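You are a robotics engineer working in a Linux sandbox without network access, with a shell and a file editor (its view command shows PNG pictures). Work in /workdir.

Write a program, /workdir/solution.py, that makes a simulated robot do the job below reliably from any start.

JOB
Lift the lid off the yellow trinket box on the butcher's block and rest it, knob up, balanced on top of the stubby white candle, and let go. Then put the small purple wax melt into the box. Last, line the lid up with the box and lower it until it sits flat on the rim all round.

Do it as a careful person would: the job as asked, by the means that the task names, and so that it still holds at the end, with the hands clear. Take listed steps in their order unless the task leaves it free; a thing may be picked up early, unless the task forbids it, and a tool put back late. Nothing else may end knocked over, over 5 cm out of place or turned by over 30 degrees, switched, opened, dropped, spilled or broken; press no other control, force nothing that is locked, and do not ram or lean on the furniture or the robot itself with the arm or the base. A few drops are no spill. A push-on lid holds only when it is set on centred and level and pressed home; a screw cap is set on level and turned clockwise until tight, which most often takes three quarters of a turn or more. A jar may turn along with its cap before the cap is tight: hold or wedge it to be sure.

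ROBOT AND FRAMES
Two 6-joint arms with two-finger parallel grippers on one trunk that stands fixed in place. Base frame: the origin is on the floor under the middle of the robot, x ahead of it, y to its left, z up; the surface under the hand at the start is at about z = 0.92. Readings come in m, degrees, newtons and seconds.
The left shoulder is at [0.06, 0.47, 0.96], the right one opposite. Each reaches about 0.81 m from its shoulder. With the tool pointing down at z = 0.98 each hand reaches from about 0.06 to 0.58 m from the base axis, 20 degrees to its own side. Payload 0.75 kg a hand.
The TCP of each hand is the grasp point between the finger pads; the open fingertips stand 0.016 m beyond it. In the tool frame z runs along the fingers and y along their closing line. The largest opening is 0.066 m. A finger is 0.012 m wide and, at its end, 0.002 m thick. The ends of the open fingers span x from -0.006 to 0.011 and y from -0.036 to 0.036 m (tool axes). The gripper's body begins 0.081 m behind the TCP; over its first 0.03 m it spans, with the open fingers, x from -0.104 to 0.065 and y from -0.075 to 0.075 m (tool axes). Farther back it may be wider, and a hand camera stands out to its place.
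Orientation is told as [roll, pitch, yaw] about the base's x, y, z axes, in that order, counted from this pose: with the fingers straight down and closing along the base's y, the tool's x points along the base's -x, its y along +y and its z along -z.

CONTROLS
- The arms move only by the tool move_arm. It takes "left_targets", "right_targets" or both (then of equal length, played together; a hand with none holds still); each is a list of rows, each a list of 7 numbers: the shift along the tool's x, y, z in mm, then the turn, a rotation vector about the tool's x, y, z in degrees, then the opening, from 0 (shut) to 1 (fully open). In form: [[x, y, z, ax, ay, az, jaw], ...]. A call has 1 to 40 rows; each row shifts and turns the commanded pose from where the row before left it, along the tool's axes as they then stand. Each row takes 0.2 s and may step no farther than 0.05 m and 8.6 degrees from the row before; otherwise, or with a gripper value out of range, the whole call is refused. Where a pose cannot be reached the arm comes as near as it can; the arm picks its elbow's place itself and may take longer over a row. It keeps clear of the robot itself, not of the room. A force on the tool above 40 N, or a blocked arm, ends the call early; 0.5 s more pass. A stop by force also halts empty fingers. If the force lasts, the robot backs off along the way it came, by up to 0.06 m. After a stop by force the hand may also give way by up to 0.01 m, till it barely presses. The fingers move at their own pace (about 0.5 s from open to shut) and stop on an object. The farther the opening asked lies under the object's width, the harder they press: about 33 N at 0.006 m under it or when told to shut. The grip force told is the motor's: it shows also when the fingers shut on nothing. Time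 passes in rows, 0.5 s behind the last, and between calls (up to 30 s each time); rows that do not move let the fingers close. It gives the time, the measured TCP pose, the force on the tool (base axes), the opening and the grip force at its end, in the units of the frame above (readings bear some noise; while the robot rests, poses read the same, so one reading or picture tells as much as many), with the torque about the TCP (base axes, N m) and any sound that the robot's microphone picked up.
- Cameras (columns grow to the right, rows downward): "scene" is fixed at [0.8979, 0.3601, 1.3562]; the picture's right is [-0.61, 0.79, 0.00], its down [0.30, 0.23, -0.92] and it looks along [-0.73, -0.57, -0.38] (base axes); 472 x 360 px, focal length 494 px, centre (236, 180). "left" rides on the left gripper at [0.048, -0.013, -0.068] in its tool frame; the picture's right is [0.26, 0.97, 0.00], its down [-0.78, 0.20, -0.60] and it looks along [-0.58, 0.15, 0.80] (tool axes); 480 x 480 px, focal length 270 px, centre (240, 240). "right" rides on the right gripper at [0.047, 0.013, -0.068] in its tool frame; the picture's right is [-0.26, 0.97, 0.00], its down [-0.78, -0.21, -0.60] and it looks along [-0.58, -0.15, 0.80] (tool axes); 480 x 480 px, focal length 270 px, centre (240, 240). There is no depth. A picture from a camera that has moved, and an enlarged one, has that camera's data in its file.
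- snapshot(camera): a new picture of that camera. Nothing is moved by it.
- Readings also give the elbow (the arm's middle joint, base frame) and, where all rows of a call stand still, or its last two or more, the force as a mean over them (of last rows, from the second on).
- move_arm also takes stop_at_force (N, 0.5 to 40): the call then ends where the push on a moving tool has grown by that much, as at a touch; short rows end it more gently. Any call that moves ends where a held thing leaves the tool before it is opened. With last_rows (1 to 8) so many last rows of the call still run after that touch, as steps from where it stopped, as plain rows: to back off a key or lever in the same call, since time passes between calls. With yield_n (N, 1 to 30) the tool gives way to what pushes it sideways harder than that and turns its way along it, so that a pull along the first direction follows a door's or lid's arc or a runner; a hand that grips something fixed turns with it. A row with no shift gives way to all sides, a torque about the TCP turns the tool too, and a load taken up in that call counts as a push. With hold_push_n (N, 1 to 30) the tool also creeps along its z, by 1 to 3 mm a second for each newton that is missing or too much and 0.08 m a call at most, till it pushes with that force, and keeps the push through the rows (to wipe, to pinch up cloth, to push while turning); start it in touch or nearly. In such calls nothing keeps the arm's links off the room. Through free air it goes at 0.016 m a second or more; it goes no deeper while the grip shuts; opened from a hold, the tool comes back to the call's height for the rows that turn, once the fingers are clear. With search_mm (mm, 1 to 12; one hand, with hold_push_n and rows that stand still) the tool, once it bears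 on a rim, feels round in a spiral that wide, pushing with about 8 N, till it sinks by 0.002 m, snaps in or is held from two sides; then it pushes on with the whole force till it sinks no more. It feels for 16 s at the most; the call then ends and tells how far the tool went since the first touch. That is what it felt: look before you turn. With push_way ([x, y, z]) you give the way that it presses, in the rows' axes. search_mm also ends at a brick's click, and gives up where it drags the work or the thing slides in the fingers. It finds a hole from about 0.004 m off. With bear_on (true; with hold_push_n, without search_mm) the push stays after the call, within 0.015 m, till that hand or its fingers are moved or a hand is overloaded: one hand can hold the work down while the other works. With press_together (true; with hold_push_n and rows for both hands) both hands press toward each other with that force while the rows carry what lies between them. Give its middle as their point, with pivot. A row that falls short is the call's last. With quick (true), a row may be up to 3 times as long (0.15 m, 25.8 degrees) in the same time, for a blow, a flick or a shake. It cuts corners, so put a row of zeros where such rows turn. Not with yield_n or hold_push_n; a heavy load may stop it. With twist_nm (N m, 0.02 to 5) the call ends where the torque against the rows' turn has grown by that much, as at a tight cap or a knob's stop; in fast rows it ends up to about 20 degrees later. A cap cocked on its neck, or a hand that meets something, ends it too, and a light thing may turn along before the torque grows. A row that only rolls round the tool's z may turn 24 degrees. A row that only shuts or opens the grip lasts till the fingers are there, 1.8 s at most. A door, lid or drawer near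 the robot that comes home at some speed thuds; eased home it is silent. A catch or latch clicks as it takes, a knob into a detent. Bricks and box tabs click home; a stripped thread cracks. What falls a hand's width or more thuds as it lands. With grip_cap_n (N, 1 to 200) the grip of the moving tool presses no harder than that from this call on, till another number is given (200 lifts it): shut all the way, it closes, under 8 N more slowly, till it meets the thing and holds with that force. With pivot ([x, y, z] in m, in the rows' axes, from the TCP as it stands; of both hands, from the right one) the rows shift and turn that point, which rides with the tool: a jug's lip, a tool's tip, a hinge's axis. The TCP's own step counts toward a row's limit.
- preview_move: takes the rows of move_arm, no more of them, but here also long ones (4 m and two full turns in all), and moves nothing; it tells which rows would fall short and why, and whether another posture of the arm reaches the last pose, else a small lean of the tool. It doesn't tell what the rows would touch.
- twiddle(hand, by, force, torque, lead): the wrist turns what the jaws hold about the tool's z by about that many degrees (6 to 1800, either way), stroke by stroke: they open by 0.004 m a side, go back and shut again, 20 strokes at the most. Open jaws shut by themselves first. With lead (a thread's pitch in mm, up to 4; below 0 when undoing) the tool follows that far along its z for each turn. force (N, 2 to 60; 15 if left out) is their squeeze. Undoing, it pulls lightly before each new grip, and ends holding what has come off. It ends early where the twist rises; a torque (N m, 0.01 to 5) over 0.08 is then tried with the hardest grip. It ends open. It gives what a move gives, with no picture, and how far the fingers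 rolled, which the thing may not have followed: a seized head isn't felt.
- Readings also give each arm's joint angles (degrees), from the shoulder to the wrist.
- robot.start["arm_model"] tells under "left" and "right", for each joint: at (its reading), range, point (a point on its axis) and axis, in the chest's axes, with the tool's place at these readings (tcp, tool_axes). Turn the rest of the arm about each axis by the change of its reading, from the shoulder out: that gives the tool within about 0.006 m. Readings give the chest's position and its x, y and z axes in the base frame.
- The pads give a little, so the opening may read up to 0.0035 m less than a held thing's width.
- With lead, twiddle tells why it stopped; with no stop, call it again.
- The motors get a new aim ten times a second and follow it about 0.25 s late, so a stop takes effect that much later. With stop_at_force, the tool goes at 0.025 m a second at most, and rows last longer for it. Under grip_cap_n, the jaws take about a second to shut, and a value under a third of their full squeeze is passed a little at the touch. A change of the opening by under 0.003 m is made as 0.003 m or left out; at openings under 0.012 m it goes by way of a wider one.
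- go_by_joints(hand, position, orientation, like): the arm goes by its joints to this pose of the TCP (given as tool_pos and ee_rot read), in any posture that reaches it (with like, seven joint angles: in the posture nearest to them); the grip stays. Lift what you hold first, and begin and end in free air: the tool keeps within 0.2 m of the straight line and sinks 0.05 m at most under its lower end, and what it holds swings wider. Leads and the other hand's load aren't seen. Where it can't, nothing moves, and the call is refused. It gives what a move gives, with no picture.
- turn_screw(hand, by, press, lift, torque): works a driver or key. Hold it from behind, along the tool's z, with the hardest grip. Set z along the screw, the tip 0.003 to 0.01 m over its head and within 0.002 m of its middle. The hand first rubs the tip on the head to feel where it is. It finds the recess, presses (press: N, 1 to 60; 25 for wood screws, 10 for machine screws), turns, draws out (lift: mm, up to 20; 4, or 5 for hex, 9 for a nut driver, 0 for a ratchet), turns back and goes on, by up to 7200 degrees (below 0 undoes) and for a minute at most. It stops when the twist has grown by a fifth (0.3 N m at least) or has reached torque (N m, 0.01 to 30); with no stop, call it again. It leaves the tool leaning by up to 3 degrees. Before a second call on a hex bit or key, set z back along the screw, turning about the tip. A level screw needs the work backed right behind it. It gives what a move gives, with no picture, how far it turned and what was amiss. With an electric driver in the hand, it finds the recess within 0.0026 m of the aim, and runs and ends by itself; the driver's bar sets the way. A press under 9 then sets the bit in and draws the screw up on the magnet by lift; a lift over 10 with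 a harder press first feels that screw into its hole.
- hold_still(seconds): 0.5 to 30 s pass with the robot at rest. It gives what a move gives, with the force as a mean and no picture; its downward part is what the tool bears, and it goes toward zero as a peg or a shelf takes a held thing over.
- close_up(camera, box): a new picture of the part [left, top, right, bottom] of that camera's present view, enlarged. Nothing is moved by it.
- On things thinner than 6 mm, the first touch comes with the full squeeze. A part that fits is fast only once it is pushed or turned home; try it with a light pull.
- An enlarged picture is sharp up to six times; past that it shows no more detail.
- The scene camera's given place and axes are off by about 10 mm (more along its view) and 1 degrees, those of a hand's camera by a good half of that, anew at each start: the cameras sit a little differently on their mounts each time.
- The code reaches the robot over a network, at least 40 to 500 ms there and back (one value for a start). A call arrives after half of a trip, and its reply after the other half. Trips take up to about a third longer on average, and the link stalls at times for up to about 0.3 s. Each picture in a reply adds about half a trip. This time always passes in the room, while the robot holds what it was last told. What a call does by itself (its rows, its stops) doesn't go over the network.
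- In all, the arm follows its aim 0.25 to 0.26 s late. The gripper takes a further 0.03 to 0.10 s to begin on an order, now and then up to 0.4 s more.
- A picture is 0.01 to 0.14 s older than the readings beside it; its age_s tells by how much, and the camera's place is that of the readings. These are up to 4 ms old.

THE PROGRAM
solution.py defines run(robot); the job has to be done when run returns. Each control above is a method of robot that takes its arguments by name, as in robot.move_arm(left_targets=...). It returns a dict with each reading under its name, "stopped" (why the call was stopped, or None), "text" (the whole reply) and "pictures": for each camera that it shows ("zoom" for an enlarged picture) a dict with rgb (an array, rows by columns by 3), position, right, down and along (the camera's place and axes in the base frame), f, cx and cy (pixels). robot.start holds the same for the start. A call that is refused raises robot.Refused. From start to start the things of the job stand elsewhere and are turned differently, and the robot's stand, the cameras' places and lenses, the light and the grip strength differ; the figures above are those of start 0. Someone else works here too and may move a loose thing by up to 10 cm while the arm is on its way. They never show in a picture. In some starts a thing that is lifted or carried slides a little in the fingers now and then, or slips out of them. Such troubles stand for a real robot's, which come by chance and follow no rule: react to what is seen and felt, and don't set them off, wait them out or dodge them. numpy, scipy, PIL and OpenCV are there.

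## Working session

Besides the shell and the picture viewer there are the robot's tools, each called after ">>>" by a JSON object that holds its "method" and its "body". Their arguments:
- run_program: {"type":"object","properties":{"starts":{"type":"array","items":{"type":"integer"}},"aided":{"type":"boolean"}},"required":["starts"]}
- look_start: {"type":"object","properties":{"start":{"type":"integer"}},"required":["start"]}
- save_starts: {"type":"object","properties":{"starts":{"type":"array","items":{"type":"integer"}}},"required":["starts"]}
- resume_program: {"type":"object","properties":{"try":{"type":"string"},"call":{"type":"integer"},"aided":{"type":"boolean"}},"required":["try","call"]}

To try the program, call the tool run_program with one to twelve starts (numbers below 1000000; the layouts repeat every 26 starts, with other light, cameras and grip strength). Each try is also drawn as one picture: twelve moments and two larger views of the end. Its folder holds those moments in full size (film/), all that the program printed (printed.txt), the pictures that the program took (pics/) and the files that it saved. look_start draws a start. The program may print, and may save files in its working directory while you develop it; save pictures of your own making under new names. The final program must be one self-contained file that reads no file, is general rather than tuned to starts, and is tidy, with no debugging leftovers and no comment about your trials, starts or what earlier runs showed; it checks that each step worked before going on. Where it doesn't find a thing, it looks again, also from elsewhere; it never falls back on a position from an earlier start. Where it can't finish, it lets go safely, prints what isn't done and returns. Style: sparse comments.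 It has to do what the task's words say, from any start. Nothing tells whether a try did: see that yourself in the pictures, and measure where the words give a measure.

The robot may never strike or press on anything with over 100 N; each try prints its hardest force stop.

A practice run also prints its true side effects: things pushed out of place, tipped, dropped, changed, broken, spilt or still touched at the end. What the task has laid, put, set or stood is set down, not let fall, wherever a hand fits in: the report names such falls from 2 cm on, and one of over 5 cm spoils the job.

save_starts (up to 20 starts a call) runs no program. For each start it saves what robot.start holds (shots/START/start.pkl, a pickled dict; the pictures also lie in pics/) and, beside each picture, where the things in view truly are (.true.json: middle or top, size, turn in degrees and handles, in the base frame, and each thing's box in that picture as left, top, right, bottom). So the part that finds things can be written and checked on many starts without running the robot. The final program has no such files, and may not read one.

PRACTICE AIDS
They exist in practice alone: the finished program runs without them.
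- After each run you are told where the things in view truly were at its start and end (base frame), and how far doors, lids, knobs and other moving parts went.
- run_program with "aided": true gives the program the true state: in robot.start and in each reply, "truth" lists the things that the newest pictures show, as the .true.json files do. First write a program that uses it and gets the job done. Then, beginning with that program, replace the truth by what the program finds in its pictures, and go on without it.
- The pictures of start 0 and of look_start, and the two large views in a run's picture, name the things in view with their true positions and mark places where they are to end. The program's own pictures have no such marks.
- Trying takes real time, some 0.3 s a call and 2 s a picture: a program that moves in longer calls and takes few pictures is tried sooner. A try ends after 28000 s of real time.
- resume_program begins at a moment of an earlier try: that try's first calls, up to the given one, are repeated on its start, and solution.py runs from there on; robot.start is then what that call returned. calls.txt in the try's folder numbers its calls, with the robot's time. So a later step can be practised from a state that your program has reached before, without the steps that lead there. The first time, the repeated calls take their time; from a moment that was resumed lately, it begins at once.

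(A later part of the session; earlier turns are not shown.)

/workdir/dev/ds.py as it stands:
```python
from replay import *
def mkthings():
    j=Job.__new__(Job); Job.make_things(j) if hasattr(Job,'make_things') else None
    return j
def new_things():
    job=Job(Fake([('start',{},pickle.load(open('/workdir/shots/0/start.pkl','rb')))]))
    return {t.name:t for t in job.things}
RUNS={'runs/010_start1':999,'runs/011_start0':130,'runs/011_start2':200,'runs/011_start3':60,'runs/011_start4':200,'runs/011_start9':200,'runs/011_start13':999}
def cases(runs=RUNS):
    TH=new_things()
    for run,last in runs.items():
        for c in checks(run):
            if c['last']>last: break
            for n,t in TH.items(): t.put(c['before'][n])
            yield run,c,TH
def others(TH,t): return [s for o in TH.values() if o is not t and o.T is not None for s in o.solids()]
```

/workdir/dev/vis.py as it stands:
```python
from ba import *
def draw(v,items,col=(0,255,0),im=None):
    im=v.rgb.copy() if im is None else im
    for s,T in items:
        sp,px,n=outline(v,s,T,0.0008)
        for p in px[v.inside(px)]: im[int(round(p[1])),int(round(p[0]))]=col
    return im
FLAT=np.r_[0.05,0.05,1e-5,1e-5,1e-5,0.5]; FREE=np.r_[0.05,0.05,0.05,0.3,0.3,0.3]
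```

```bash
cd /workdir && cat src/s4_fit.py src/s5_arm.py
```

```text
# ---------------------------------------------------------------- finding things

def hull_pixels(view, solid, T):
    """The solid's corners that lie on its outline in that view, in order, and their pixels."""
    points = apply(T, solid.points)
    if view.project(points)[1].min() < 0.008:
        points = apply(T, np.linspace(solid.sides[:, 0], solid.sides[:, 1], 9).reshape(-1, 3))
    pixels, depth = view.project(points)
    points, pixels = points[depth > 0.008], pixels[depth > 0.008]
    if len(points) < 4:
        return points[:0], pixels[:0]
    ring = cv2.convexHull(pixels.astype(np.float32), returnPoints=False).ravel()
    return points[np.r_[ring, ring[0]]], pixels[np.r_[ring, ring[0]]]


def silhouette(view, solids):
    mask = np.zeros(view.rgb.shape[:2], np.uint8)
    for solid, T in solids:
        pixels = hull_pixels(view, solid, T)[1]
        if len(pixels):
            cv2.fillConvexPoly(mask, np.clip(pixels, -3e4, 3e4).round().astype(np.int32), 1)
    return cv2.dilate(mask, np.ones((5, 5))) > 0


def outline(view, solid, T, spacing):
    """Points along the solid's outline in that view, with their pixels and outward normals."""
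    points, pixels = hull_pixels(view, solid, T)
    if not len(points):
        return points, pixels, pixels
    along = np.r_[0, np.cumsum(norm(np.diff(points, axis=0), axis=1) + 1e-9)]
    at = np.arange(spacing / 2, along[-1], spacing)
    spots = np.column_stack([np.interp(at, along, points[:, k]) for k in range(3)])
    edge = np.diff(pixels, axis=0)[np.searchsorted(along, at) - 1]
    return spots, view.project(spots)[0], edge[:, ::-1] * [1, -1] / (norm(edge, axis=1, keepdims=True) + 1e-9)


def visible(eye, spots, solids, colour):
    """Which spots are neither hidden nor seen against something of their own colour."""
    seen = np.ones(len(spots), bool)
    for solid, T in solids:
        local = inv(T)
        t = solid.crossing(apply(local, eye), apply(local, spots), 1.0 * MM if solid.colour else 2.0 * MM)
        seen &= np.isinf(t) if solid.colour is colour else t > 1
    return seen


def sample(image, pixels):
    pixels = pixels.astype(np.float32)
    return cv2.remap(image, pixels[..., 0], pixels[..., 1], cv2.INTER_LINEAR, borderMode=cv2.BORDER_REPLICATE) * 1.0


def edges(view, solid, T, others, reach):
    """Outline points: the offset (m) to the best edge nearby, its strength, and whether they lie on an edge."""
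    spacing = max(1.2 * MM, np.ptp(solid.points, axis=0).max() / 45)
    spots, pixels, normals = outline(view, solid, T, spacing)
    keep = view.inside(pixels, 4)
    if keep.any():
        keep[keep] = visible(view.T[:3, 3], spots[keep], others, solid.colour)
    if keep.sum() < 4:
        return None
    spots, pixels, normals = spots[keep], pixels[keep], normals[keep]
    scale = view.f / view.project(spots)[1]
    noise = np.hypot(0.4 * MM, 0.6 / scale)
    step = np.maximum(0.5 / scale, max(reach / 14, 0.25 * MM))[:, None]
    k = np.arange(-26, 27)
    across = normals[:, None, ::-1] * [1, -1]
    lines = pixels[:, None] + normals[:, None] * (k * step * scale[:, None])[..., None]
    rgb = np.mean([sample(view.rgb, lines + across * side) for side in (-1.2, 0, 1.2)], axis=0)
    tone = np.sqrt(rgb + 8)
    contrast = norm(tone[:, 4:] + tone[:, 3:-1] - tone[:, 1:-3] - tone[:, :-4], axis=-1)[:, 4:-4] / 2
    member = uniform_filter1d(solid.colour(rgb), 5, axis=1)
    falls = np.maximum(member[:, 2:-10] - member[:, 10:-2], 0)
    strength = contrast / (contrast + 2) * (0.15 + falls)
    offset = k[6:-6] * step
    score = strength * np.exp(-0.5 * (offset / np.maximum(reach * 0.7, 2 * step)) ** 2)
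    best = score.argmax(1)[:, None]
    peak = score ** 4 * (np.abs(np.arange(score.shape[1]) - best) <= 3) + 1e-12
    crest = (contrast >= np.roll(contrast, 1, 1)) & (contrast >= np.roll(contrast, -1, 1))
    off = np.abs(offset) / noise[:, None]
    hit = (contrast * crest * (off < 2.2)).max(1) > np.maximum(0.8, 0.6 * (contrast * (off < 6.6)).max(1))
    return (spots, pixels, normals, noise, (peak * offset).sum(1) / peak.sum(1),
            np.take_along_axis(strength, best, 1).ravel(), hit)


class Fit:
    """Pose of a thing from its outlines in several views.

    `cover` is how many outline points should show its place along the least seen direction,
    `quality` the share of them that lie on a real edge.
    """

    def __init__(self, parts, guess, views, others, freedom, reach):
        self.parts, self.T = parts, guess
        hiders = [view.robot_solids() + others for view in views]
        for width in [w * MM for w in (14, 14, 11, 9, 9, 6, 6, 4, 4, 2.5, 2.5, 1.5, 1, 1) if w <= reach]:
            rows = [self.measure(view, part, width, around + [(p, self.T) for p in parts if p is not part])
                    for view, around in zip(views, hiders) for part in parts]
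            J, offset, weight, hit = (np.concatenate(column) for column in zip(*rows))
            A = np.diag(1 / freedom ** 2) + J.T @ (J * weight[:, None])
            self.T = nudged(self.T, np.linalg.solve(A, gap(self.T, guess) / freedom ** 2 + J.T @ (weight * offset)))
        way = J[:, :3][:, freedom[:3] > MM]
        expected = way.T @ way
        self.cover = eigvalsh(expected)[0]
        prior = 3 * np.eye(len(expected))
        self.quality = eigvalsh(way[hit].T @ way[hit] + 0.4 * prior, expected + prior)[0]

    def measure(self, view, solid, reach, hiders):
        found = edges(view, solid, self.T, hiders, reach)
        if found is None:
            return np.zeros((0, 6)), np.zeros(0), np.zeros(0), np.zeros(0, bool)
        spots, pixels, normals, noise, offset, strength, hit = found
        way = np.c_[normals, -((pixels - view.centre) * normals).sum(1) / view.f] @ view.T[:3, :3].T
        way /= norm(way, axis=1, keepdims=True)
        weight = strength / noise ** 2 / (1 + (offset / np.maximum(0.6 * reach, noise)) ** 2) ** 2 / 4
        return np.c_[way, np.cross(spots - self.T[:3, 3], way)], offset, weight, hit


def candidates(thing, views, others, levels, count=3):
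    """The upright poses on those levels at which the views show most of the thing's colour."""
    body, step = thing.body, 4 * MM
    evidence = []
    for view in views:
        vote = 2 * body.colour(cv2.GaussianBlur(view.rgb, (0, 0), 1).astype(np.float32)) - 1
        vote[silhouette(view, view.robot_solids())] = 0
        for solid, T in others:
            vote[silhouette(view, [(solid, T)]) & ((vote > 0) == (solid.colour is body.colour))] = 0
        evidence.append(vote)
    grid = np.dstack(np.meshgrid(*[np.arange(-20, 21) * step] * 2, [0])).reshape(41, 41, 3)
    found = []
    for level in levels:
        heights = level + body.low + (body.high - body.low) * np.array([0.1, 0.37, 0.63, 0.9])
        total = sum(view.on_plane(vote, z, step)[0] for view, vote in zip(views, evidence) for z in heights)
        for yaw in np.arange(0, np.pi, 10 * DEG) if body.core.any() else [0]:
            side = body.sideways(grid @ rot(UP * yaw))
            score = cv2.filter2D(total, -1, (side < 0).astype(np.float32), borderType=cv2.BORDER_CONSTANT)
            for _ in range(count):
                _, best, _, spot = cv2.minMaxLoc(score)
                found.append((best, standing(*(AREA[0] + np.array(spot) * step), level, yaw)))
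                cv2.circle(score, spot, 10, -1e9, -1)
    poses = []
    for score, T in sorted(found, key=lambda item: -item[0]):
        if score > 0 and len(poses) < count and all(norm(gap(T, other)[:3]) > 0.017 for other in poses):
            poses.append(T)
    return poses


def clutter_map(views):
    """Heights over the table, on a 2 mm grid, below which no view looks through to the wood."""
    step, details = 2 * MM, []
    for view in views:
        grey = cv2.GaussianBlur(np.log(view.rgb.mean(axis=2, dtype=np.float32) + 10), (0, 0), 0.8)
        flat = cv2.GaussianBlur(view.on_plane(grey, TABLE, step)[0], (0, 0), 0.8)
        detail = (flat - cv2.GaussianBlur(flat, (0, 0), 2.5)) * cv2.erode((flat > 2).astype(np.uint8), np.ones((17, 17)))
        details.append(detail / np.sqrt(cv2.blur(detail ** 2, (7, 7)).clip(0) + 1e-5))
    energy = [np.sqrt(cv2.blur(d * d, (11, 11)).clip(0)) for d in details]
    bare = [np.zeros(d.shape, np.uint8) for d in details]
    for i, j in zip(*np.triu_indices(len(views), 1)):
        if views[i].camera != views[j].camera:
            alike = cv2.blur(details[i] * details[j], (11, 11)) > 0.7 * energy[i] * energy[j] + 0.02
            bare[i] |= alike
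            bare[j] |= alike
    bare = [cv2.erode(cv2.medianBlur(mask, 15), np.ones((3, 3))) for mask in bare]
    height, filled = np.zeros(bare[0].shape, np.float32), np.ones(bare[0].shape, bool)
    for z in np.arange(1, 11) * 0.01:
        for view, mask in zip(views, bare):
            k = 1 - z / (view.T[2, 3] - TABLE)
            shrink = np.c_[np.eye(2) * k, (view.T[:2, 3] - AREA[0]) / step * (1 - k)]
            filled &= cv2.warpAffine(mask, shrink, mask.shape[::-1], flags=cv2.INTER_NEAREST) == 0
        height[filled] = z
    return cv2.dilate(height, np.ones((5, 5)))


# ---------------------------------------------------------------- moving

OPENING = 66 * MM
MIDDLE = np.array([0.5, 0.03, TABLE])
# Near full stretch the joints' friction alone reads as a force that can stop the arm.
LONG, LONGEST = 0.93, 0.966


def between(A, B, step, turn):
    """Evenly spaced poses after A up to B."""
    twist = gap(A, B)
    count = int(max(1, np.ceil(norm(twist[:3]) / step), np.ceil(norm(twist[3:]) / turn)))
    return [nudged(A, twist * k / count) for k in range(1, count + 1)]


class Arm:
    """Takes one hand to true poses. Its joints stick, so each is aimed past its goal by its learnt play."""

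    PLAY = np.radians([[-0.1, -1.2, -0.35, -0.25, -0.3, -0.25], [0.1, 0.35, 0.3, 0.25, 0.25, 0.25]])

    def __init__(self, robot, rig, side):
        self.robot, self.rig, self.side, self.chain = robot, rig, side, rig.chain[side]
        self.play, self.jaw = self.PLAY.copy(), 1.0
        self.load = None
        self.home = self.outlook(0, 0.32, 1.17, 0, 0)
        self.read(robot.start)
        self.sent = self.q

    def outlook(self, swing, radius, z, lean, turn):
        bearing = self.chain.bearing(MIDDLE) + swing * DEG
        return tool_pose(self.chain.polar(bearing, radius, z), bearing + turn * DEG, lean * DEG)

    def read(self, reply):
        self.q, self.width = self.chain.reading(reply), reply[self.side + "_gripper_width"]

    @property
    def T(self):
        return self.rig.tool(self.side, self.q)

    def bends(self, T):
        return self.chain.bends(inv(self.rig.base(self.side)) @ T)

    def strain(self, T):
        """How awkward that pose is for the arm; inf if it is out of reach."""
        elbow, wrist, span = self.bends(T)
        forearm, across = (wrist - elbow) / norm(wrist - elbow), direction(self.chain.bearing(wrist) + np.pi / 2, 0)
        hinge = np.cross(forearm, T[:3, 2])
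        twist, bend, roll = angle(across, hinge), angle(forearm, T[:3, 2]), angle(hinge, T[:3, 1])
        if not (0.5 < span < LONGEST and twist < 70 and 22 < bend < 114 and roll < 90):
            return np.inf
        return (3 * ramp(span, 0.88, LONGEST) ** 2 + 2 * ramp(span, 0.66, 0.5)
                + (twist / 40) ** 2 + ramp(bend, 40, 22) + ramp(roll, 60, 90))

    def within_reach(self, T, limit):
        while self.bends(T)[2] > limit:
            T = nudged(T, np.r_[direction(self.chain.bearing(self.bends(T)[1]), 0) * -MM, 0, 0, 0])
        return T

    def points(self, T):
        """Points on the hand, its load and the forearm when the tool is at that pose."""
        points = [finger_points(self.width), PALM_SKIN[self.side]]
        if self.load:
            points.append(apply(self.load.local, self.load.body.skin(15 * MM)))
        return np.vstack([apply(T, np.vstack(points)), np.linspace(*self.bends(T)[:2], 8)])

    def play_rows(self, leads, rest):
        """Send the joints through those angles."""
        rows, aim = [], self.chain.fk(self.sent)
        for q in leads:
            for stop in between(aim, self.chain.fk(q), 45 * MM, 8 * DEG):
                step, aim, self.sent = inv(aim) @ stop, stop, q
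                rows.append([*(step[:3, 3] / MM).tolist(), *(rotvec(step[:3, :3]) / DEG).tolist(), self.jaw])
        rows += [[0.0] * 6 + [self.jaw]] * rest
        for first in range(0, len(rows), 40):
            reply = self.robot.move_arm(**{self.side + "_targets": rows[first:first + 40]})
            self.read(reply)
            if reply["stopped"]:
                self.sent = self.q
                raise Setback(f"the {self.side} arm stopped: {reply['stopped']}")

    def follow(self, poses, learn=True):
        q, lead, leads = self.q, self.sent - self.q, []
        for goal in poses:
            ahead = self.rig.joints(self.side, goal, q)
            short = gap(goal, self.rig.tool(self.side, ahead))
            if norm(short[:3]) > 30 * MM or norm(short[3:]) > 25 * DEG:
                raise Setback(f"the way is out of the {self.side} arm's reach")
            way = np.clip((ahead - q) / (0.1 * DEG), -1, 1)
            q, lead = ahead, lead + np.abs(way) * (np.where(way > 0, self.play[1], self.play[0]) - lead)
            leads.append(q + lead)
        self.play_rows(leads, 2)
        if learn:
            news = np.abs(way) * (self.sent - self.q - np.where(way > 0, self.play[1], self.play[0]))
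            self.play += news * np.where([way < 0, way > 0], 0.7, 0.3)
            self.play = np.clip(self.play, self.PLAY - 1.6 * DEG, self.PLAY + 1.6 * DEG)

    def ease(self, goal, learn=True):
        self.follow(between(self.T, goal, 8 * MM, 2 * DEG), learn)

    def rise(self, height):
        self.ease(self.within_reach(lifted(self.T, height), LONGEST))

    def lower(self, goal, tolerance=1.3 * MM):
        """Come down to that pose in ever shorter steps."""
        for attempt in range(11):
            off = gap(goal, self.T)
            slack = 1 + max(0, attempt - 5) / 4
            if max(norm(off[:2]), abs(off[2])) < tolerance * slack and norm(off[3:]) < 0.7 * DEG * slack:
                return
            self.ease(lifted(goal, 0.4 * off[2] if off[2] > 4.5 * MM else 0))
        raise Setback(f"the {self.side} hand does not settle")

    def touch_down(self, goal):
        """Sink the last millimetres, until the load is borne."""
        for depth in (1 * MM, 2 * MM, 3 * MM):
            self.ease(lifted(goal, -depth), learn=False)
            if self.T[2, 3] < goal[2, 3] + 0.8 * MM:
                break

    def set_jaws(self, width):
        """Take the strain off the joints, so that they stay put, and move the fingers."""
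        self.play_rows([self.q + self.play.mean(0)], 0)
        self.jaw = float(width / OPENING)
        self.play_rows([], 2)
```

```bash
cd /workdir && cat src/s6_see.py
```

```text
# ---------------------------------------------------------------- looking

CRUISE, HOVER, LIFT = TABLE + 0.16, 45 * MM, 25 * MM
FOUND, SURE, DOUBTFUL = 0.6, 0.5, 0.3
SURVEY = [(0, 0.40, 1.16, 5, 0), (14, 0.43, 1.13, 8, -45), (5, 0.52, 1.09, 25, -10),
          (-8, 0.44, 1.13, 10, 45), (0, 0.57, 1.12, 40, 0), (22, 0.47, 1.10, 42, 10)]


class Bench:
    """The robot, the things, and all that keeps track of where they are."""

    def __init__(self, robot):
        self.robot, self.rig = robot, Rig(robot.start)
        self.arms = [Arm(robot, self.rig, side) for side in SIDES]
        self.box = Thing("box", [BOX], (4, 4, 0, 0, 0, 4))
        self.candle = Thing("candle", [CANDLE], (4, 4, 0, 0, 0, 0))
        self.lid = Thing("lid", lid_parts(0), (4, 4, 4, 5, 5, 5), (31.5, 22.8, 17, 36, 36))
        self.melt = Thing("wax melt", [MELT], (4, 4, 2, 0, 0, 0), (12, 3, 33.5, 54, 41))
        self.things = [self.box, self.candle, self.lid, self.melt]
        self.lenses = {name: self.view(name, picture) for name, picture in robot.start["pictures"].items()}
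        self.clutter, self.shunned, self.leaving = None, [], False

    def other(self, arm):
        return self.arms[arm is self.arms[0]]

    def solids(self, *apart):
        return [s for thing in self.things if thing.T is not None and thing not in apart for s in thing.solids()]

    def missing(self):
        return [thing for thing in self.things if thing.T is None]

    def rests(self, thing, base):
        T = inv(base.T) @ thing.T
        if base is self.candle:
            return norm(T[:2, 3]) < 8 * MM and abs(T[2, 3] - CANDLE.high) < 3 * MM and tilt_of(T) < 3 * DEG
        if thing is self.melt:
            return BOX.sideways(T[:3, 3]) < -12 * MM and T[2, 3] < BOX_FLOOR + 8 * MM
        return (norm(T[:2, 3]) < 3.5 * MM and abs(T[2, 3] - LID_SEAT) < 2 * MM and tilt_of(T) < 1.3 * DEG
                and abs(wrap(yaw_of(T), np.pi)) < 2.5 * DEG)

    def seen_at(self, thing, T):
        if thing.carrier in self.arms:
            return thing.put(T, thing.carrier)
        thing.put(T)
        for base in {self.lid: (self.box, self.candle), self.melt: (self.box,)}.get(thing, ()):
            if base.T is not None and self.rests(thing, base):
                thing.put(T, base)

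    def forget(self, thing):
        for lost in self.things:
            if thing in (lost, lost.carrier):
                lost.last = lost.T
        thing.put(None)

    def misgivings(self, T):
        """A cost for tool poses near those at which something has gone wrong."""
        return 2 * sum(norm(off[:3]) < 0.06 and norm(off[3:]) < 20 * DEG for off in (gap(T, U) for U in self.shunned))

    def route(self, arm, goal):
        """The poses that lead up, and those that lead across, clear of the things, and down to the goal."""
        start, solids = arm.T, self.solids(arm.load)
        lowest = max(start[2, 3], goal[2, 3]) if arm.load and not self.missing() else CRUISE
        limit = max(LONG, arm.bends(start)[2], arm.bends(goal)[2])

        def leg(A, B, step):
            return [arm.within_reach(T, limit) for T in between(A, B, step * MM, 5 * DEG)]

        for height in lowest + np.arange(0, 0.26, 0.005):
            A, B = (lifted(T, max(0, height - T[2, 3])) for T in (start, goal))
            across = leg(A, B, 16 if arm.load else 28)
            paths = (arm.points(T) for T in leg(A, A, 1) + across)
            if all(min(clearance(points, solids), points[:, 2].min() - TABLE) > 20 * MM for points in paths):
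                break
        up = leg(start, A, 12) if norm(gap(start, A)) > MM else []
        return up, across + (across[-1:] + leg(B, goal, 10) if norm(gap(B, goal)) > MM else [])

    def travel(self, arm, goal, width=None):
        other = self.other(arm)
        up, onward = self.route(arm, goal)
        swept = np.vstack([arm.points(T) for T in onward])
        if goal is not arm.home and cKDTree(other.points(other.T)).query(swept)[0].min() < 0.055:
            yielding = arm if other.load else other
            self.travel(yielding, yielding.home)
            up, onward = self.route(arm, goal)
        if up:
            arm.follow(up)
        if width is not None:
            arm.jaw = float(width / OPENING)
        arm.follow(onward)

    def wander(self, arm, goal):
        """Travel to a pose that need not be reached."""
        with suppress(Setback):
            self.travel(arm, goal, None if arm.load else OPENING)

    def view(self, camera, picture):
        return View(self.rig, camera, picture, {arm.side: (arm.q, arm.width) for arm in self.arms})

    def snapshot(self, camera):
        return self.view(camera, self.robot.snapshot(camera=camera)["pictures"][camera])

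    def close_up(self, camera, point, size):
        """An enlarged view of that much room round the point, if the camera has it in sight."""
        lens = self.lenses[camera]
        eye = self.rig.eye(camera, self.arms[SIDES.index(camera)].q) if camera in SIDES else lens.T
        local = apply(inv(eye), point)
        centre = local[:2] / max(local[2], 1e-3) * lens.f + lens.centre
        if not lens.inside(centre, -20):
            return []
        half = np.clip(size / 2 / local[2] * lens.f / lens.size[0], 1 / 12, 0.5) * lens.size
        centre = np.clip(centre, half, lens.size - half)
        box = np.r_[centre - half, centre + half].round().astype(int).tolist()
        return [self.view(camera, self.robot.close_up(camera=camera, box=box)["pictures"]["zoom"])]

    def learn(self, views, widths=(15, 6, 3, 2)):
        """Refine the calibration with these views; return those whose pose it vouches for."""
        for view in views:
            self.rig.add(view)
        self.rig.solve(widths)
        return [view for view in views if (view.support if view.camera in SIDES else self.rig.support("scene")) > 25]

    def viewpoint(self, arm, point, slopes, busy):
        """A pose from which this hand's camera sees the point, clear of the other arm at the poses `busy`."""
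        other = self.other(arm)
        taken = cKDTree(np.vstack([other.points(T) for T in busy]))
        hiders = arm_solids(other.chain, busy[-1], other.width) + [
            (solid, T) for solid, T in self.solids(other.load) if norm(T[:2, 3] - point[:2]) > 0.05]
        spots = point + np.array(corners((-30, 0, 30), (-30, 0, 30), [5])) * MM
        best = (np.inf, arm.home)
        for distance, slope, swing in product((0.27, 0.33, 0.4, 0.5), slopes, (0, 18, -18, 36, -36)):
            heading = arm.chain.bearing(point) + swing * DEG
            eye = point - distance * direction(heading, -slope * DEG)
            T = tool_pose(eye, heading, (78 - slope) * DEG) @ standing(*-self.rig.mount[arm.side][:3, 3])
            cost = arm.strain(T) + self.misgivings(T) + distance / 0.08 + abs(slope - slopes[0]) / 20
            if cost < best[0] and T[2, 3] > CRUISE:
                points = arm.points(T)
                if taken.query(points)[0].min() > 0.075 and clearance(points, self.solids()) > 35 * MM:
                    cost += 5 * (1 - visible(eye, spots, hiders, yellow).mean())
                    best = min(best, (cost, T), key=lambda item: item[0])
        return best[1]

    def post_watcher(self, arm, point, goal):
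        """Bring the other hand to where its camera sees this one work at that point."""
        watcher = self.other(arm)
        busy = [arm.T] + self.route(arm, lifted(goal, HOVER))[1][::2] + [goal]
        self.travel(watcher, self.viewpoint(watcher, point, (30, 38, 46, 22, 15), busy), OPENING)

    def look_over(self, spot):
        views = []
        for arm in self.arms:
            if not arm.load:
                self.wander(arm, self.viewpoint(arm, spot, (62, 52, 42, 32, 22), [self.other(arm).T]))
            views.append(self.snapshot(arm.side))
        return self.learn(views + self.close_up("scene", spot, 0.4))

    def survey(self):
        views = [self.lenses[side] for side in SIDES]
        for arm in self.arms:
            self.wander(arm, arm.home)
        views += self.close_up("scene", MIDDLE, 0.4)
        for arm, k in zip(self.arms, (1, -1)):
            for swing, radius, z, lean, turn in SURVEY:
                self.wander(arm, arm.outlook(swing * k, radius, z, lean, turn * k))
                views.append(self.snapshot(arm.side))
            views += self.close_up("scene", MIDDLE + [-0.05, -0.12 * k, 0], 0.35)
            self.wander(arm, arm.home)
        views = self.learn(views, (300, 100, 30, 10, 5, 3, 2, 2, 2))
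        if min(self.rig.support(side) for side in SIDES) < 200:
            raise GiveUp("the hand cameras could not be calibrated on the table")
        self.clutter = clutter_map(views)
        self.find(views)

    def search(self, thing, shapes, views, heights):
        """The best sure fit of the thing anywhere on the table, or None."""
        freedom = np.where(thing.freedom > MM, np.r_[[30 * MM] * 3, [25 * DEG] * 3], thing.freedom)
        others, fits = self.solids(thing), []
        guesses = candidates(thing, views, others, TABLE + np.array(heights))
        for guess, parts in product(guesses + [thing.last] * (thing.last is not None), shapes):
            fit = Fit(parts, guess, views, others, freedom, 14)
            if fit.quality > FOUND and fit.cover > 20:
                fits.append(fit)
            if fits and fit.quality > 0.8:
                break
        return max(fits, key=lambda fit: fit.quality, default=None)

    def find(self, views):
        """Search for every thing whose place is not known, from ever new viewpoints."""
        lost = [thing.last[:3, 3] for thing in self.missing() if thing.last is not None]
        around = [(0, 0), (0.02, -0.14), (0.02, 0.14), (-0.13, 0), (0.13, 0)]
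        spots = [np.r_[centre[:2] + shift, TABLE] for centre in lost[:1] + [MIDDLE] for shift in around]
        for spot in [None] * bool(views) + spots:
            if spot is not None:
                fresh = self.look_over(spot)
                self.measure(fresh, [])
                views = views[-9:] + fresh
            if self.box.T is None and self.lid.T is None and self.lid.carrier is not self.candle:
                closed = Thing("closed box", [BOX] + lid_parts(LID_SEAT / MM), (4, 4, 0, 0, 0, 4))
                fit = self.search(closed, [closed.parts], views, [0])
                if fit:
                    self.box.put(fit.T)
                    self.lid.put(lifted(fit.T, LID_SEAT), self.box)
            for thing, heights in ((self.box, [0]), (self.candle, [0]), (self.melt, [0, BOX_FLOOR]),
                                   (self.lid, [0, 20 * MM, BOX.high, CANDLE.high])):
                shapes = [[MELT], [MELT_UPTURNED]] if thing is self.melt else [thing.parts]
                fit = self.search(thing, shapes, views, heights) if thing.local is None else None
                if fit:
                    thing.parts = fit.parts
                    self.seen_at(thing, fit.T)
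            if not self.missing():
                return
        raise GiveUp("cannot find the " + " or the ".join(thing.name for thing in self.missing()))

    def track(self, thing, views, freedom):
        """The fit at the expected pose, unless one farther off is clearly better."""
        others = self.solids(thing)
        near = Fit(thing.parts, thing.T, views, others, freedom, 2.5)
        if near.quality > 0.7 or near.cover < 3:
            return near
        far = Fit(thing.parts, thing.T, views, others, freedom, 14)
        return far if far.quality > max(near.quality + 0.1, SURE) else near

    def measure(self, views, needed):
        """Measure the needed things afresh; return those, and any others in plain sight, that are not there."""
        astray = []
        for thing in self.things:
            if thing.T is None or (thing.carrier in self.arms and thing not in needed):
                continue
            fit = self.track(thing, views, thing.freedom)
            if fit.quality > SURE:
                if thing in needed or (fit.cover > 25 and norm(gap(fit.T, thing.T)[:3]) > 4 * MM):
                    self.seen_at(thing, fit.T)
            elif thing.carrier in self.arms:
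                astray += [thing] if thing is self.lid else []
            elif thing in needed or (fit.quality < DOUBTFUL and fit.cover > 25):
                astray.append(thing)
                self.forget(thing)
        return astray

    def check(self, arm, needed):
        point = np.mean([thing.centre for thing in needed], axis=0)
        views = self.close_up(self.other(arm).side, point, 0.22) + self.close_up("scene", point, 0.26)
        astray = self.measure([self.snapshot(arm.side)] + self.learn(views), needed)
        if astray and not self.leaving:
            raise Setback("not seen where it was expected: " + ", ".join(thing.name for thing in astray))

    def glance(self, arm, thing):
        """Measure a thing between the open fingers with that hand's own camera."""
        fit = self.track(thing, [self.snapshot(arm.side)], thing.freedom * [1, 1, 0.1, 0.1, 0.1, 0.1])
        if fit.quality > SURE:
            self.seen_at(thing, fit.T)
        elif fit.quality < DOUBTFUL:
            self.check(arm, [thing])
```

```bash
cd /workdir && cat src/s7_job.py; cat src/wrap.py; cat mk.sh
```

```text
# ---------------------------------------------------------------- the job

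Site = namedtuple("Site", "cost base T")
Plan = namedtuple("Plan", "cost thing arm grip site")

HEADINGS = range(-180, 180, 15)
LEANS = range(0, 56, 5)
AWKWARD, BLOCKED = 20, 100


@lru_cache(None)
def nests(melt, lean):
    """Poses of the melt in the box, with their costs, that leave room for fingers leaning so."""
    held = np.vstack([apply(melt.grip(0, lean * DEG), finger_points(melt.release)), MELT.points])
    inner, found = BOX.core + BOX.radius - BOX.wall, []
    for heading, bank, drop in product(range(-180, 180, 10), (0, -10, 10, -20, 20), (0, 10)):
        T = standing(0, 0, BOX_FLOOR + drop * MM + MELT.radius * abs(np.sin(bank * DEG)), heading * DEG)
        T = T @ pose(rot([bank * DEG, 0, 0]), 0)
        points = apply(T, held)
        points = points[points[:, 2] < BOX.high + 2 * MM, :2]
        middle, room = (points.max(0) + points.min(0)) / 2, inner - np.ptp(points, axis=0) / 2
        for k in (0, -1, 1) if room.min() > 1.5 * MM else ():
            shift = [k * max(room[0] - 9 * MM, 0), 0] - middle
            found.append((abs(k) / 2 + (bank / 9) ** 2 + drop, heading, nudged(T, np.r_[shift, 0, 0, 0, 0])))
    return sorted(found, key=lambda item: item[0])


def spot_of(site):
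    return site.base.T @ site.T if site.base else site.T


class Job(Bench):
    def effort(self, arm, T, width, solids):
        """What it costs to have the tool at that pose; inf if it cannot be done safely."""
        cost = arm.strain(T) + arm.strain(lifted(T, HOVER))
        if cost == np.inf:
            return cost
        palm = apply(T, PALM_SKIN[arm.side])
        points = np.vstack([apply(T, finger_points(width)), palm])
        rooms = [clearance(points, [item]) / (6 * MM if item[0] is BOX else 20 * MM) for item in solids]
        rooms.append((palm[:, 2].min() - TABLE) / (20 * MM))
        return cost + self.misgivings(T) + sum(room ** -2 if room > 0.2 else np.inf for room in rooms)

    def plan(self, thing, start, sites, solids):
        """The best arm, grip and site for moving the thing; `sites` gives those that go with a grip."""
        known = {}

        def effort(arm, T, width):
            key = arm, (T.round(4) + 0.0).tobytes(), width
            if key not in known:
                known[key] = self.effort(arm, T, width, solids)
            return known[key]

        picks = [(0, arm, inv(thing.local)) for arm in self.arms if arm.load is thing and start is None]
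        for arm, lean in product(self.arms, LEANS) if start is not None else ():
            grips = [thing.grip(heading * DEG, lean * DEG) for heading in HEADINGS]
            options = sorted(((effort(arm, start @ grip, thing.gape) + (lean / 30) ** 2, arm, grip) for grip in grips
                              if clearance(apply(grip, PALM_SKIN[arm.side]), thing.solids(np.eye(4))) > 8 * MM),
                             key=lambda option: option[0])
            picks += options[:1] if thing is self.melt else options
        best = Plan(np.inf, thing, None, None, None)
        for first, arm, grip in sorted(picks, key=lambda option: option[0]):
            for site in sites(arm, grip) if first < best.cost else ():
                if first + site.cost < best.cost:
                    total = first + site.cost + effort(arm, spot_of(site) @ grip, thing.release)
                    if total < best.cost:
                        best = Plan(total, thing, arm, grip, site)
        return best

    def sites_in_box(self, arm, grip):
        facing = standing(0, 0, 0, np.pi / 2 - np.arctan2(grip[1, 1], grip[0, 1]))
        toward = (arm.chain.bearing(self.box.centre) - yaw_of(self.box.T)) / DEG
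        return [Site(cost, self.box, T @ facing) for cost, heading, T in nests(self.melt, round(lean_of(grip) / DEG))
                if abs(wrap(heading - toward, 360)) < 75]

    def crowding(self, thing, T, margin, low, high):
        """How much of the thing's footprint lies over clutter between those heights."""
        local = np.array(corners(range(-90, 91, 4), range(-60, 61, 4), [0])) * MM
        local = local[thing.body.sideways(local) < margin]
        heights = sample(self.clutter, (apply(T, local)[None, :, :2] - AREA[0]) / (2 * MM))
        return ramp(heights, low, high).mean()

    def sites_on_candle(self):
        """Each turn of the lid costs by what it overhangs and by how it hinders the wax melt's way."""
        sites = []
        for yaw in np.radians(range(0, 180, 15)):
            site = Site(0, self.candle, standing(0, 0, CANDLE.high, yaw + yaw_of(self.box.T)))
            solids = self.solids(self.lid, self.melt) + self.lid.solids(spot_of(site))
            cost = min(self.plan(self.melt, self.melt.T, self.sites_in_box, solids).cost, BLOCKED)
            cost += 40 * self.crowding(self.lid, spot_of(site), 15 * MM, 0.04, 0.08)
            sites += [Site(cost, self.candle, site.T @ standing(0, 0, 0, turn)) for turn in (0, np.pi)]
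        return sites

    def sites_on_table(self, thing, onward):
        """Free places; with `onward`, only those from which one of these sites can be reached."""
        free, solids = [], self.solids(thing)
        for x, y, yaw in product(np.arange(0.32, 0.6, 0.04), np.arange(-0.16, 0.25, 0.04), (0, np.pi / 2)):
            T = standing(x, y, TABLE, yaw)
            if (yaw == 0 or thing is self.lid) and self.crowding(thing, T, 10 * MM, 0.01, 0.03) < 0.05:
                if clearance(apply(T, thing.body.skin(15 * MM)), solids) > 25 * MM:
                    free.append((max(norm(T[:3, 3] - arm.chain.shoulder) for arm in self.arms), T))
        sites = []
        for distance, T in sorted(free, key=lambda item: item[0])[:16]:
            cost = distance / 0.1 + (self.plan(thing, T, onward, solids).cost if onward else 0)
            turns = np.radians(HEADINGS if thing is self.melt else (0, 180))
            sites += [Site(cost, None, T @ standing(0, 0, 0, turn)) for turn in turns]
        return sites

    def choose(self, thing, base):
        """A plan to the base, else by way of a place on the table, else to turn the lid out of the way."""
        def fixed(sites):
            return lambda arm, grip: sites

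        start, solids = None if thing.carrier in self.arms else thing.T, self.solids(thing)
        if base is None:
            sites = None
        elif base is self.candle:
            sites = fixed(self.sites_on_candle())
        elif thing is self.lid:
            sites = fixed([Site(0, base, standing(0, 0, LID_SEAT, turn)) for turn in (0, np.pi)])
        else:
            sites = self.sites_in_box
        plan = self.plan(thing, start, sites or fixed([]), solids)
        if plan.cost > AWKWARD and (thing is self.melt or plan.arm is None):
            options = [plan, self.plan(thing, start, fixed(self.sites_on_table(thing, sites)), solids)]
            if thing is self.melt and start is not None:
                turn = self.plan(self.lid, self.lid.T, fixed(self.sites_on_candle()), self.solids(self.lid))
                options += [turn] if turn.cost < BLOCKED else []
            plan = min(options, key=lambda option: option.cost)
        if plan.arm is None:
            raise GiveUp(f"no safe way to move the {thing.name}")
        return plan

    def pick(self, arm, thing, grip):
        self.post_watcher(arm, thing.centre, thing.T @ grip)
        self.travel(arm, lifted(thing.T @ grip, HOVER), thing.gape)
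        self.check(arm, [thing])
        for _ in range(3):
            goal = thing.T @ grip
            arm.lower(goal)
            self.glance(arm, thing)
            if norm(gap(goal, thing.T @ grip)[:2]) < 2 * MM:
                break
        arm.set_jaws(0)
        if not -6 * MM < arm.width - thing.width < 4 * MM:
            self.forget(thing)
            raise Setback(f"the fingers closed to {arm.width / MM:.0f} mm on the {thing.name}")
        arm.load = thing
        thing.put(thing.T, arm)
        thing.local[1, 3] -= apply(thing.local, UP * thing.pinch)[1]
        arm.rise(LIFT)

    def place(self, arm, site):
        thing = arm.load
        needed = [thing, site.base] if site.base else [thing]

        def goal(height):
            return lifted(spot_of(site), height) @ inv(thing.local)

        hover = HOVER if thing is self.melt and site.base else LIFT
        self.post_watcher(arm, spot_of(site)[:3, 3] + UP * hover / 2, goal(0))
        self.travel(arm, goal(hover))
        self.check(arm, needed)
        for _ in range(4):
            aim = goal(8 * MM)
            arm.lower(aim)
            self.check(arm, needed)
            change = gap(aim, goal(8 * MM))
            if norm(change[:3]) < 2.5 * MM and norm(change[3:]) < 2 * DEG:
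                break
        arm.lower(goal(6 * MM), 1.5 * MM)
        arm.touch_down(goal(0))
        level = TABLE + BOX_FLOOR if thing is self.melt and site.base else spot_of(site)[2, 3]
        arm.load = None
        thing.put(standing(*thing.T[:2, 3], level, yaw_of(thing.T)))
        arm.set_jaws(thing.release)
        arm.rise(HOVER)
        self.check(arm, needed)

    def recover(self):
        """After a setback: see what the hands hold, raise them, and find whatever has gone astray."""
        for arm in self.arms:
            arm.read(self.robot.hold_still(seconds=0.5))
            self.shunned.append(arm.T)
            if arm.load and arm.width < arm.load.width - 7 * MM:
                self.forget(arm.load)
                arm.load = None
            if not arm.load and arm.jaw == 0:
                arm.set_jaws(max(arm.width + 8 * MM, self.lid.release))
            if arm.T[2, 3] < CRUISE - 0.01:
                arm.rise(min(LIFT, CRUISE - arm.T[2, 3]))
        if self.missing():
            self.find([])

    def steps_left(self):
        steps = [(self.lid, self.candle, "rest the lid on the candle"),
                 (self.melt, self.box, "put the wax melt into the box"),
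                 (self.lid, self.box, "close the box with its lid")]
        if self.melt.carrier is self.box:
            return steps[3 if self.lid.carrier is self.box else 2:]
        return steps[self.lid.carrier is self.candle or self.melt.carrier in self.arms:]

    def work(self):
        upset = False
        for _ in range(16):
            try:
                if upset:
                    self.recover()
                    upset = False
                if not self.steps_left():
                    return
                plan = self.choose(*self.steps_left()[0][:2])
                if not plan.arm.load:
                    self.pick(plan.arm, plan.thing, plan.grip)
                self.place(plan.arm, plan.site)
            except Setback as setback:
                print(f"Setback: {setback}.")
                upset = True

    def withdraw(self):
        """Set down whatever is held and take both hands away."""
        self.leaving = True
        for arm in self.arms * 3:
            with suppress(Setback, GiveUp, self.robot.Refused):
                if arm.load:
                    self.place(arm, self.choose(arm.load, None).site)
        for arm in self.arms * 2:
            with suppress(self.robot.Refused):
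                if norm(gap(arm.T, arm.home)[:3]) > 0.03:
                    self.wander(arm, arm.home)


def run(robot):
    job = Job(robot)
    try:
        job.survey()
        job.work()
    except (GiveUp, Setback, robot.Refused) as reason:
        print(f"Stopping: {reason}.")
    job.withdraw()
    steps = job.steps_left()
    print("Not done: " + "; ".join(step[2] for step in steps) if steps else "Done.")


# ---- dev wrapper
import pickle, time, traceback
class Rec:
    def __init__(self, robot):
        self._r = robot; self.start = robot.start; self.Refused = robot.Refused; self.n = 0; self.t = 0
        self._f = open('log.pkl', 'wb'); self._put('start', {}, robot.start)
    def _put(self, name, kw, r):
        pickle.dump((name, kw, r), self._f); self._f.flush()
    def __getattr__(self, name):
        def call(**kw):
            r = getattr(self._r, name)(**kw)
            self.n += 1; self.t = r.get('time_s', self.t)
            self._put(name, kw, r)
            return r
        return call
_notes = None
_rec = None
def say(*a):
    print('[%d %.0fs]' % (getattr(_rec, 'n', 0), getattr(_rec, 't', 0)), *a, file=_notes, flush=True)
def _f(v, d=1): return '(' + ' '.join('%.*f' % (d, x) for x in v) + ')'
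def _pose(T): return _f(T[:3, 3] / MM) + ' yaw %.1f tilt %.1f' % (yaw_of(T) / DEG, tilt_of(T) / DEG)
_track = Bench.track
def _tracked(self, thing, views, freedom):
    fit = _track(self, thing, views, freedom)
    d = gap(thing.T, fit.T)
    say('   fit %-8s q %.2f cov %3.0f n%d' % (thing.name + '*' * (thing.carrier in self.arms), fit.quality, fit.cover, len(views)), _pose(fit.T), 'd', _f(d[:3] / MM), _f(d[3:] / DEG))
    return fit
Bench.track = _tracked
def _dump(name):
    f = getattr(Bench, name)
    def g(self, *a, **k):
        first = _rec.n
        before = {t.name: t.T for t in self.things}
        try:
            return f(self, *a, **k)
        finally:
            arm = a[0] if name != 'look_over' else self.arms[0]
            needed = a[1] if name == 'check' else a[1:]
            slack = [(v.camera, v.given, v.slack) for v in self.rig.views[-3:]]
            pickle.dump(dict(first=first, last=_rec.n, x=self.rig.x, slack=slack, side=arm.side, needed=[t.name for t in needed],
                             before=before, after={t.name: t.T for t in self.things}, load=arm.load.name if arm.load else None,
                             hands={a.side: (a.q, a.width) for a in self.arms}), _checks)
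            _checks.flush()
    setattr(Bench, name, g)
_dump('check'); _dump('glance'); _dump('look_over')
def _trace(cls, name, after=None):
    f = getattr(cls, name)
    def g(self, *a, **k):
        t = time.process_time()
        try:
            r = f(self, *a, **k)
        except Exception as e:
            say(name, 'raised', repr(e)); raise
        say(name, '%.1fs' % (time.process_time() - t), after(self, r, *a, **k) if after else '')
        return r
    setattr(cls, name, g)
def _plan(job, p, thing, base):
    thing = p.thing
    A, B = thing.T @ p.grip, spot_of(p.site) @ p.grip
    h = lambda T: wrap(np.arctan2(T[1, 1], T[0, 1]) - np.pi / 2 - p.arm.chain.bearing(T[:3, 3]), 2 * np.pi) / DEG
    return '%s %s c%.1f L%.0f h%.0f>%.0f' % (thing.name, p.arm.side, p.cost, lean_of(A) / DEG, h(A), h(B)) + ' to ' + _pose(spot_of(p.site))
_trace(Job, 'choose', _plan)
_trace(Bench, 'search', lambda j, r, t, *a: '%s q %.2f cov %.0f %s' % (t.name, r.quality, r.cover, _pose(r.T)) if r else t.name + ' none')
_trace(Job, 'recover')
_trace(Job, 'pick', lambda j, r, arm, *a: 'width %.1f' % (arm.width / MM))
_trace(Job, 'place', lambda j, r, *a: 'RESULT ' + '; '.join('%s on %s %s' % (t.name, t.carrier.name, _pose(t.local)) for t in j.things if t.carrier))
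_trace(Arm, 'lower', lambda a, r, goal, *_: 'off ' + _f(gap(goal, a.T)[:3] / MM) + _f(gap(goal, a.T)[3:] / DEG))
_trace(Arm, 'touch_down', lambda a, r, goal, *_: 'off ' + _f(gap(goal, a.T)[:3] / MM) + _f(gap(goal, a.T)[3:] / DEG))
_trace(Arm, 'set_jaws', lambda a, r, w: '%s to %.0f: %.1f at ' % (a.side, w / MM, a.width / MM) + _f(a.T[:3, 3] / MM))
_run = run
def run(robot):
    global _notes, _rec, _checks
    _checks = open('checks.pkl', 'wb')
    _notes = open('notes.txt', 'w')
    _rec = Rec(robot)
    _run(_rec)
#!/bin/bash
# usage: mk.sh [extra files]  -> solution.py
cd /workdir; cat src/s[0-9]_*.py "$@" > solution.py; python -m py_compile solution.py
```

```bash
cd /workdir && cat dev/n.sh; dev/n.sh 016_start67 | head -50; ls runs/016_start67 runs/016_start67/pics | head -60; cat dev/util.py dev/replay.py dev/t16.py
```

```text
#!/bin/bash
# compact notes: n.sh run [from to]
grep -v -E "^\[[0-9]+ [0-9]+s\] (recover [0-9])" runs/$1/notes.txt | awk -v a=${2:-0} -v b=${3:-9999} '{n=substr($1,2)+0; if(n>=a&&n<=b) print}' | sed -e 's/ err .*//' -e 's/ [0-9]*s\]/]/' -e 's/  */ /g' | grep -v -E "fit .* cov -?[0-2] " | cut -c1-190
[31] search 1.5s closed box q 0.98 cov 701 (497.3 29.8 920.0) yaw 0.1 tilt 0.0
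[31] search 1.4s candle none
[31] search 1.4s wax melt q 0.72 cov 204 (485.7 -80.7 920.1) yaw -0.0 tilt 0.0
[36] fit box q 0.98 cov 80 n3 (497.3 29.9 920.0) yaw 0.2 tilt 0.0 d (-0.0 0.1 -0.0) (0.0 0.0 0.1)
[36] fit lid q 0.94 cov 94 n3 (497.1 30.0 955.2) yaw 0.1 tilt 0.2 d (-0.2 0.2 0.2) (0.1 0.1 -0.0)
[36] fit wax melt q 0.74 cov 62 n3 (485.5 -80.5 920.0) yaw -0.0 tilt 0.0 d (-0.2 0.2 -0.2) (0.0 0.0 0.0)
[36] search 0.8s candle none
[41] fit box q 0.94 cov 46 n3 (497.6 29.2 920.0) yaw 0.4 tilt 0.0 d (0.3 -0.7 -0.0) (0.0 0.0 0.3)
[41] fit lid q 0.96 cov 40 n3 (497.1 29.6 954.8) yaw -0.0 tilt 0.4 d (-0.1 -0.3 -0.2) (0.1 0.4 -0.1)
[41] fit wax melt q 0.80 cov 83 n3 (485.5 -81.3 920.1) yaw -0.0 tilt 0.0 d (-0.2 -0.5 -0.1) (0.0 0.0 0.0)
[41] search 1.0s candle none
[47] fit box q 0.95 cov 38 n3 (497.3 29.5 920.0) yaw -0.0 tilt 0.0 d (0.0 -0.3 -0.0) (0.0 0.0 -0.1)
[47] fit lid q 0.88 cov 50 n3 (497.3 29.5 955.4) yaw -0.3 tilt 0.3 d (0.1 -0.3 0.4) (-0.3 -0.1 -0.4)
[47] search 0.9s candle none
[52] fit box q 0.97 cov 62 n3 (497.8 29.2 920.0) yaw -0.1 tilt 0.0 d (0.6 -0.6 -0.0) (0.0 -0.0 -0.2)
[52] fit lid q 0.94 cov 68 n3 (497.4 29.4 955.0) yaw 0.0 tilt 0.3 d (0.1 -0.5 -0.0) (-0.3 0.1 -0.1)
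[52] fit wax melt q 0.84 cov 66 n3 (485.8 -81.4 920.1) yaw -0.0 tilt 0.0 d (0.2 -0.7 -0.0) (0.0 0.0 0.0)
[52] search 0.8s candle none
[57] fit box q 0.92 cov 37 n3 (498.5 29.0 920.0) yaw 0.1 tilt 0.0 d (1.2 -0.8 -0.0) (0.0 0.0 -0.0)
[57] fit lid q 0.82 cov 66 n3 (497.8 29.6 955.4) yaw -0.1 tilt 0.3 d (0.5 -0.2 0.4) (0.2 0.2 -0.2)
[57] fit wax melt q 0.52 cov 30 n3 (485.7 -81.2 920.0) yaw -0.0 tilt 0.0 d (0.0 -0.5 -0.1) (0.0 0.0 0.0)
[57] search 0.9s candle none
runs/016_start67:
calls.txt
checks.pkl
film
film.png
log.pkl
notes.txt
pics
printed.txt
solution.py

runs/016_start67/pics:
000_left.json
000_left.png
000_right.json
000_right.png
000_scene.json
000_scene.png
004_zoom.json
004_zoom.png
006_left.json
006_left.png
008_left.json
008_left.png
011_left.json
011_left.png
014_left.json
014_left.png
016_left.json
016_left.png
019_left.json
019_left.png
020_zoom.json
020_zoom.png
024_right.json
024_right.png
026_right.json
026_right.png
029_right.json
029_right.png
031_right.json
031_right.png
034_right.json
034_right.png
036_right.json
036_right.png
037_zoom.json
037_zoom.png
042_left.json
042_left.png
044_right.json
044_right.png
045_zoom.json
045_zoom.png
048_left.json
048_left.png
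050_right.json
050_right.png
051_zoom.json
051_zoom.png
import sys,pickle,glob,numpy as np,cv2
sys.path.insert(0,'/workdir/src')
np.set_printoptions(precision=2,suppress=True,linewidth=200)
def load(run):
    if not str(run).startswith('runs/'): run=glob.glob('/workdir/runs/%03d_*'%int(run))[0]
    f=open(run+'/log.pkl','rb'); out=[]
    while True:
        try: out.append(pickle.load(f))
        except EOFError: break
    return out
def mont(ims,cols,name='/workdir/v.png',size=None,labels=None):
    ims=[np.ascontiguousarray(i if i.ndim==3 else np.dstack([i]*3)) for i in ims]
    if size: ims=[cv2.resize(i,(size,int(size*i.shape[0]/i.shape[1])),interpolation=cv2.INTER_AREA) for i in ims]
    h=max(i.shape[0] for i in ims); w=max(i.shape[1] for i in ims)
    ims=[np.pad(i,((0,h-i.shape[0]),(0,w-i.shape[1]),(0,0))) for i in ims]
    for k,i in enumerate(ims): cv2.putText(i,str(labels[k] if labels else k),(4,16),0,0.55,(0,255,0),2)
    while len(ims)%cols: ims.append(np.zeros_like(ims[0]))
    cv2.imwrite(name,np.vstack([np.hstack(ims[i:i+cols]) for i in range(0,len(ims),cols)])[:,:,::-1])
from vis import *
import os, copy
def rd(path):
    f=open(path,'rb'); out=[]
    while True:
        try: out.append(pickle.load(f))
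        except EOFError: return out
def checks(run):
    """list of dicts with views rebuilt by the current code"""
    L=load(run); rig0=Rig(L[0][2]); rig0.sift=rig0.matcher=None; out=[]
    for c in rd(run+'/checks.pkl'):
        rig=copy.copy(rig0); rig.x=c['x']; c['views']=[]; c['rig']=rig
        for n,k,r in L[c['first']+1:c['last']+1]:
            for cam,p in r['pictures'].items():
                v=View(rig,k['camera'],p,c['hands'])
                for cc,g,sl in c['slack']:
                    if cc==v.camera and np.allclose(g,v.given): v.slack=sl
                c['views'].append(v)
        out.append(c)
    return out
PARTS=lambda:{'box':[BOX],'lid':lid_parts(0),'candle':[CANDLE],'wax melt':[MELT]}
def overlay(c,robot=True,when='after'):
    ims=[]; P=PARTS()
    for v in c['views']:
        im=v.rgb.copy()
        for name in P:
            T=c[when][name] if c[when][name] is not None else c['before'][name]
            if T is not None: draw(v,[(p,T) for p in P[name]],im=im)
        if robot: draw(v,v.robot_solids(),(255,0,0),im)
        ims.append(im)
    return ims
class Fake:
    class Refused(Exception): pass
    def __init__(s,L): s.L=L; s.start=L[0][2]; s.i=0
    def __getattr__(s,name):
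        def call(**kw):
            s.i+=1; n,k,r=s.L[s.i]; assert n==name,(s.i,n,name); return r
        return call
def rerun(run,src=None):
    L=load(run); g={}; code=open(src or run+'/solution.py').read(); os.makedirs('/tmp/rr',exist_ok=True); os.chdir('/tmp/rr')
    try: exec(compile(code,'sol','exec'),g); g['run'](Fake(L))
    finally: os.chdir('/workdir')
if __name__=='__main__':
    run=sys.argv[1]; C=checks(run); want=[int(a) for a in sys.argv[2:]]
    if not want: print([(c['last'],c['needed']) for c in C])
    else:
        ims=[];lab=[]
        for c in C:
            if c['last'] in want:
                o=overlay(c); o+=[np.zeros_like(o[0])]*(3-len(o)); ims+=o; lab+=[c['last']]*3
        mont(ims,3,labels=lab)
# search: true and false qualities on surveys
from ds import *
for s in STARTS:
    rig,V,tr=cached(s); views=[v for v in V if v.zoom==(v.camera=='scene')]
    job=Job(Fake([('start',{},pickle.load(open('/workdir/shots/0/start.pkl','rb')))])); job.find(views); line=''
    for sub in (views,views[5:6]+views[12:13]+views[2:3]):
      for t in job.things:
        T=t.T; fr=np.where(t.freedom > MM, np.r_[[30 * MM] * 3, [25 * DEG] * 3], t.freedom); oth=job.solids(t)
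        f=Fit(t.parts,T,sub,oth,fr,14)
        hs={'wax melt':[0,BOX_FLOOR],'lid':[0,.02,.04,.085]}.get(t.name,[0])
        F=[Fit(t.parts,g,sub,oth,fr,14) for g in candidates(t,sub,oth,TABLE+np.array(hs))]
        F=[x for x in F if norm(gap(x.T,T)[:3])>0.01 and x.cover>20]
        line+=' %s %.2f/%.2f'%(t.name[0],f.quality,max([x.quality for x in F]+[0]))
      line+=' |'
    print(s,line,flush=True)
```

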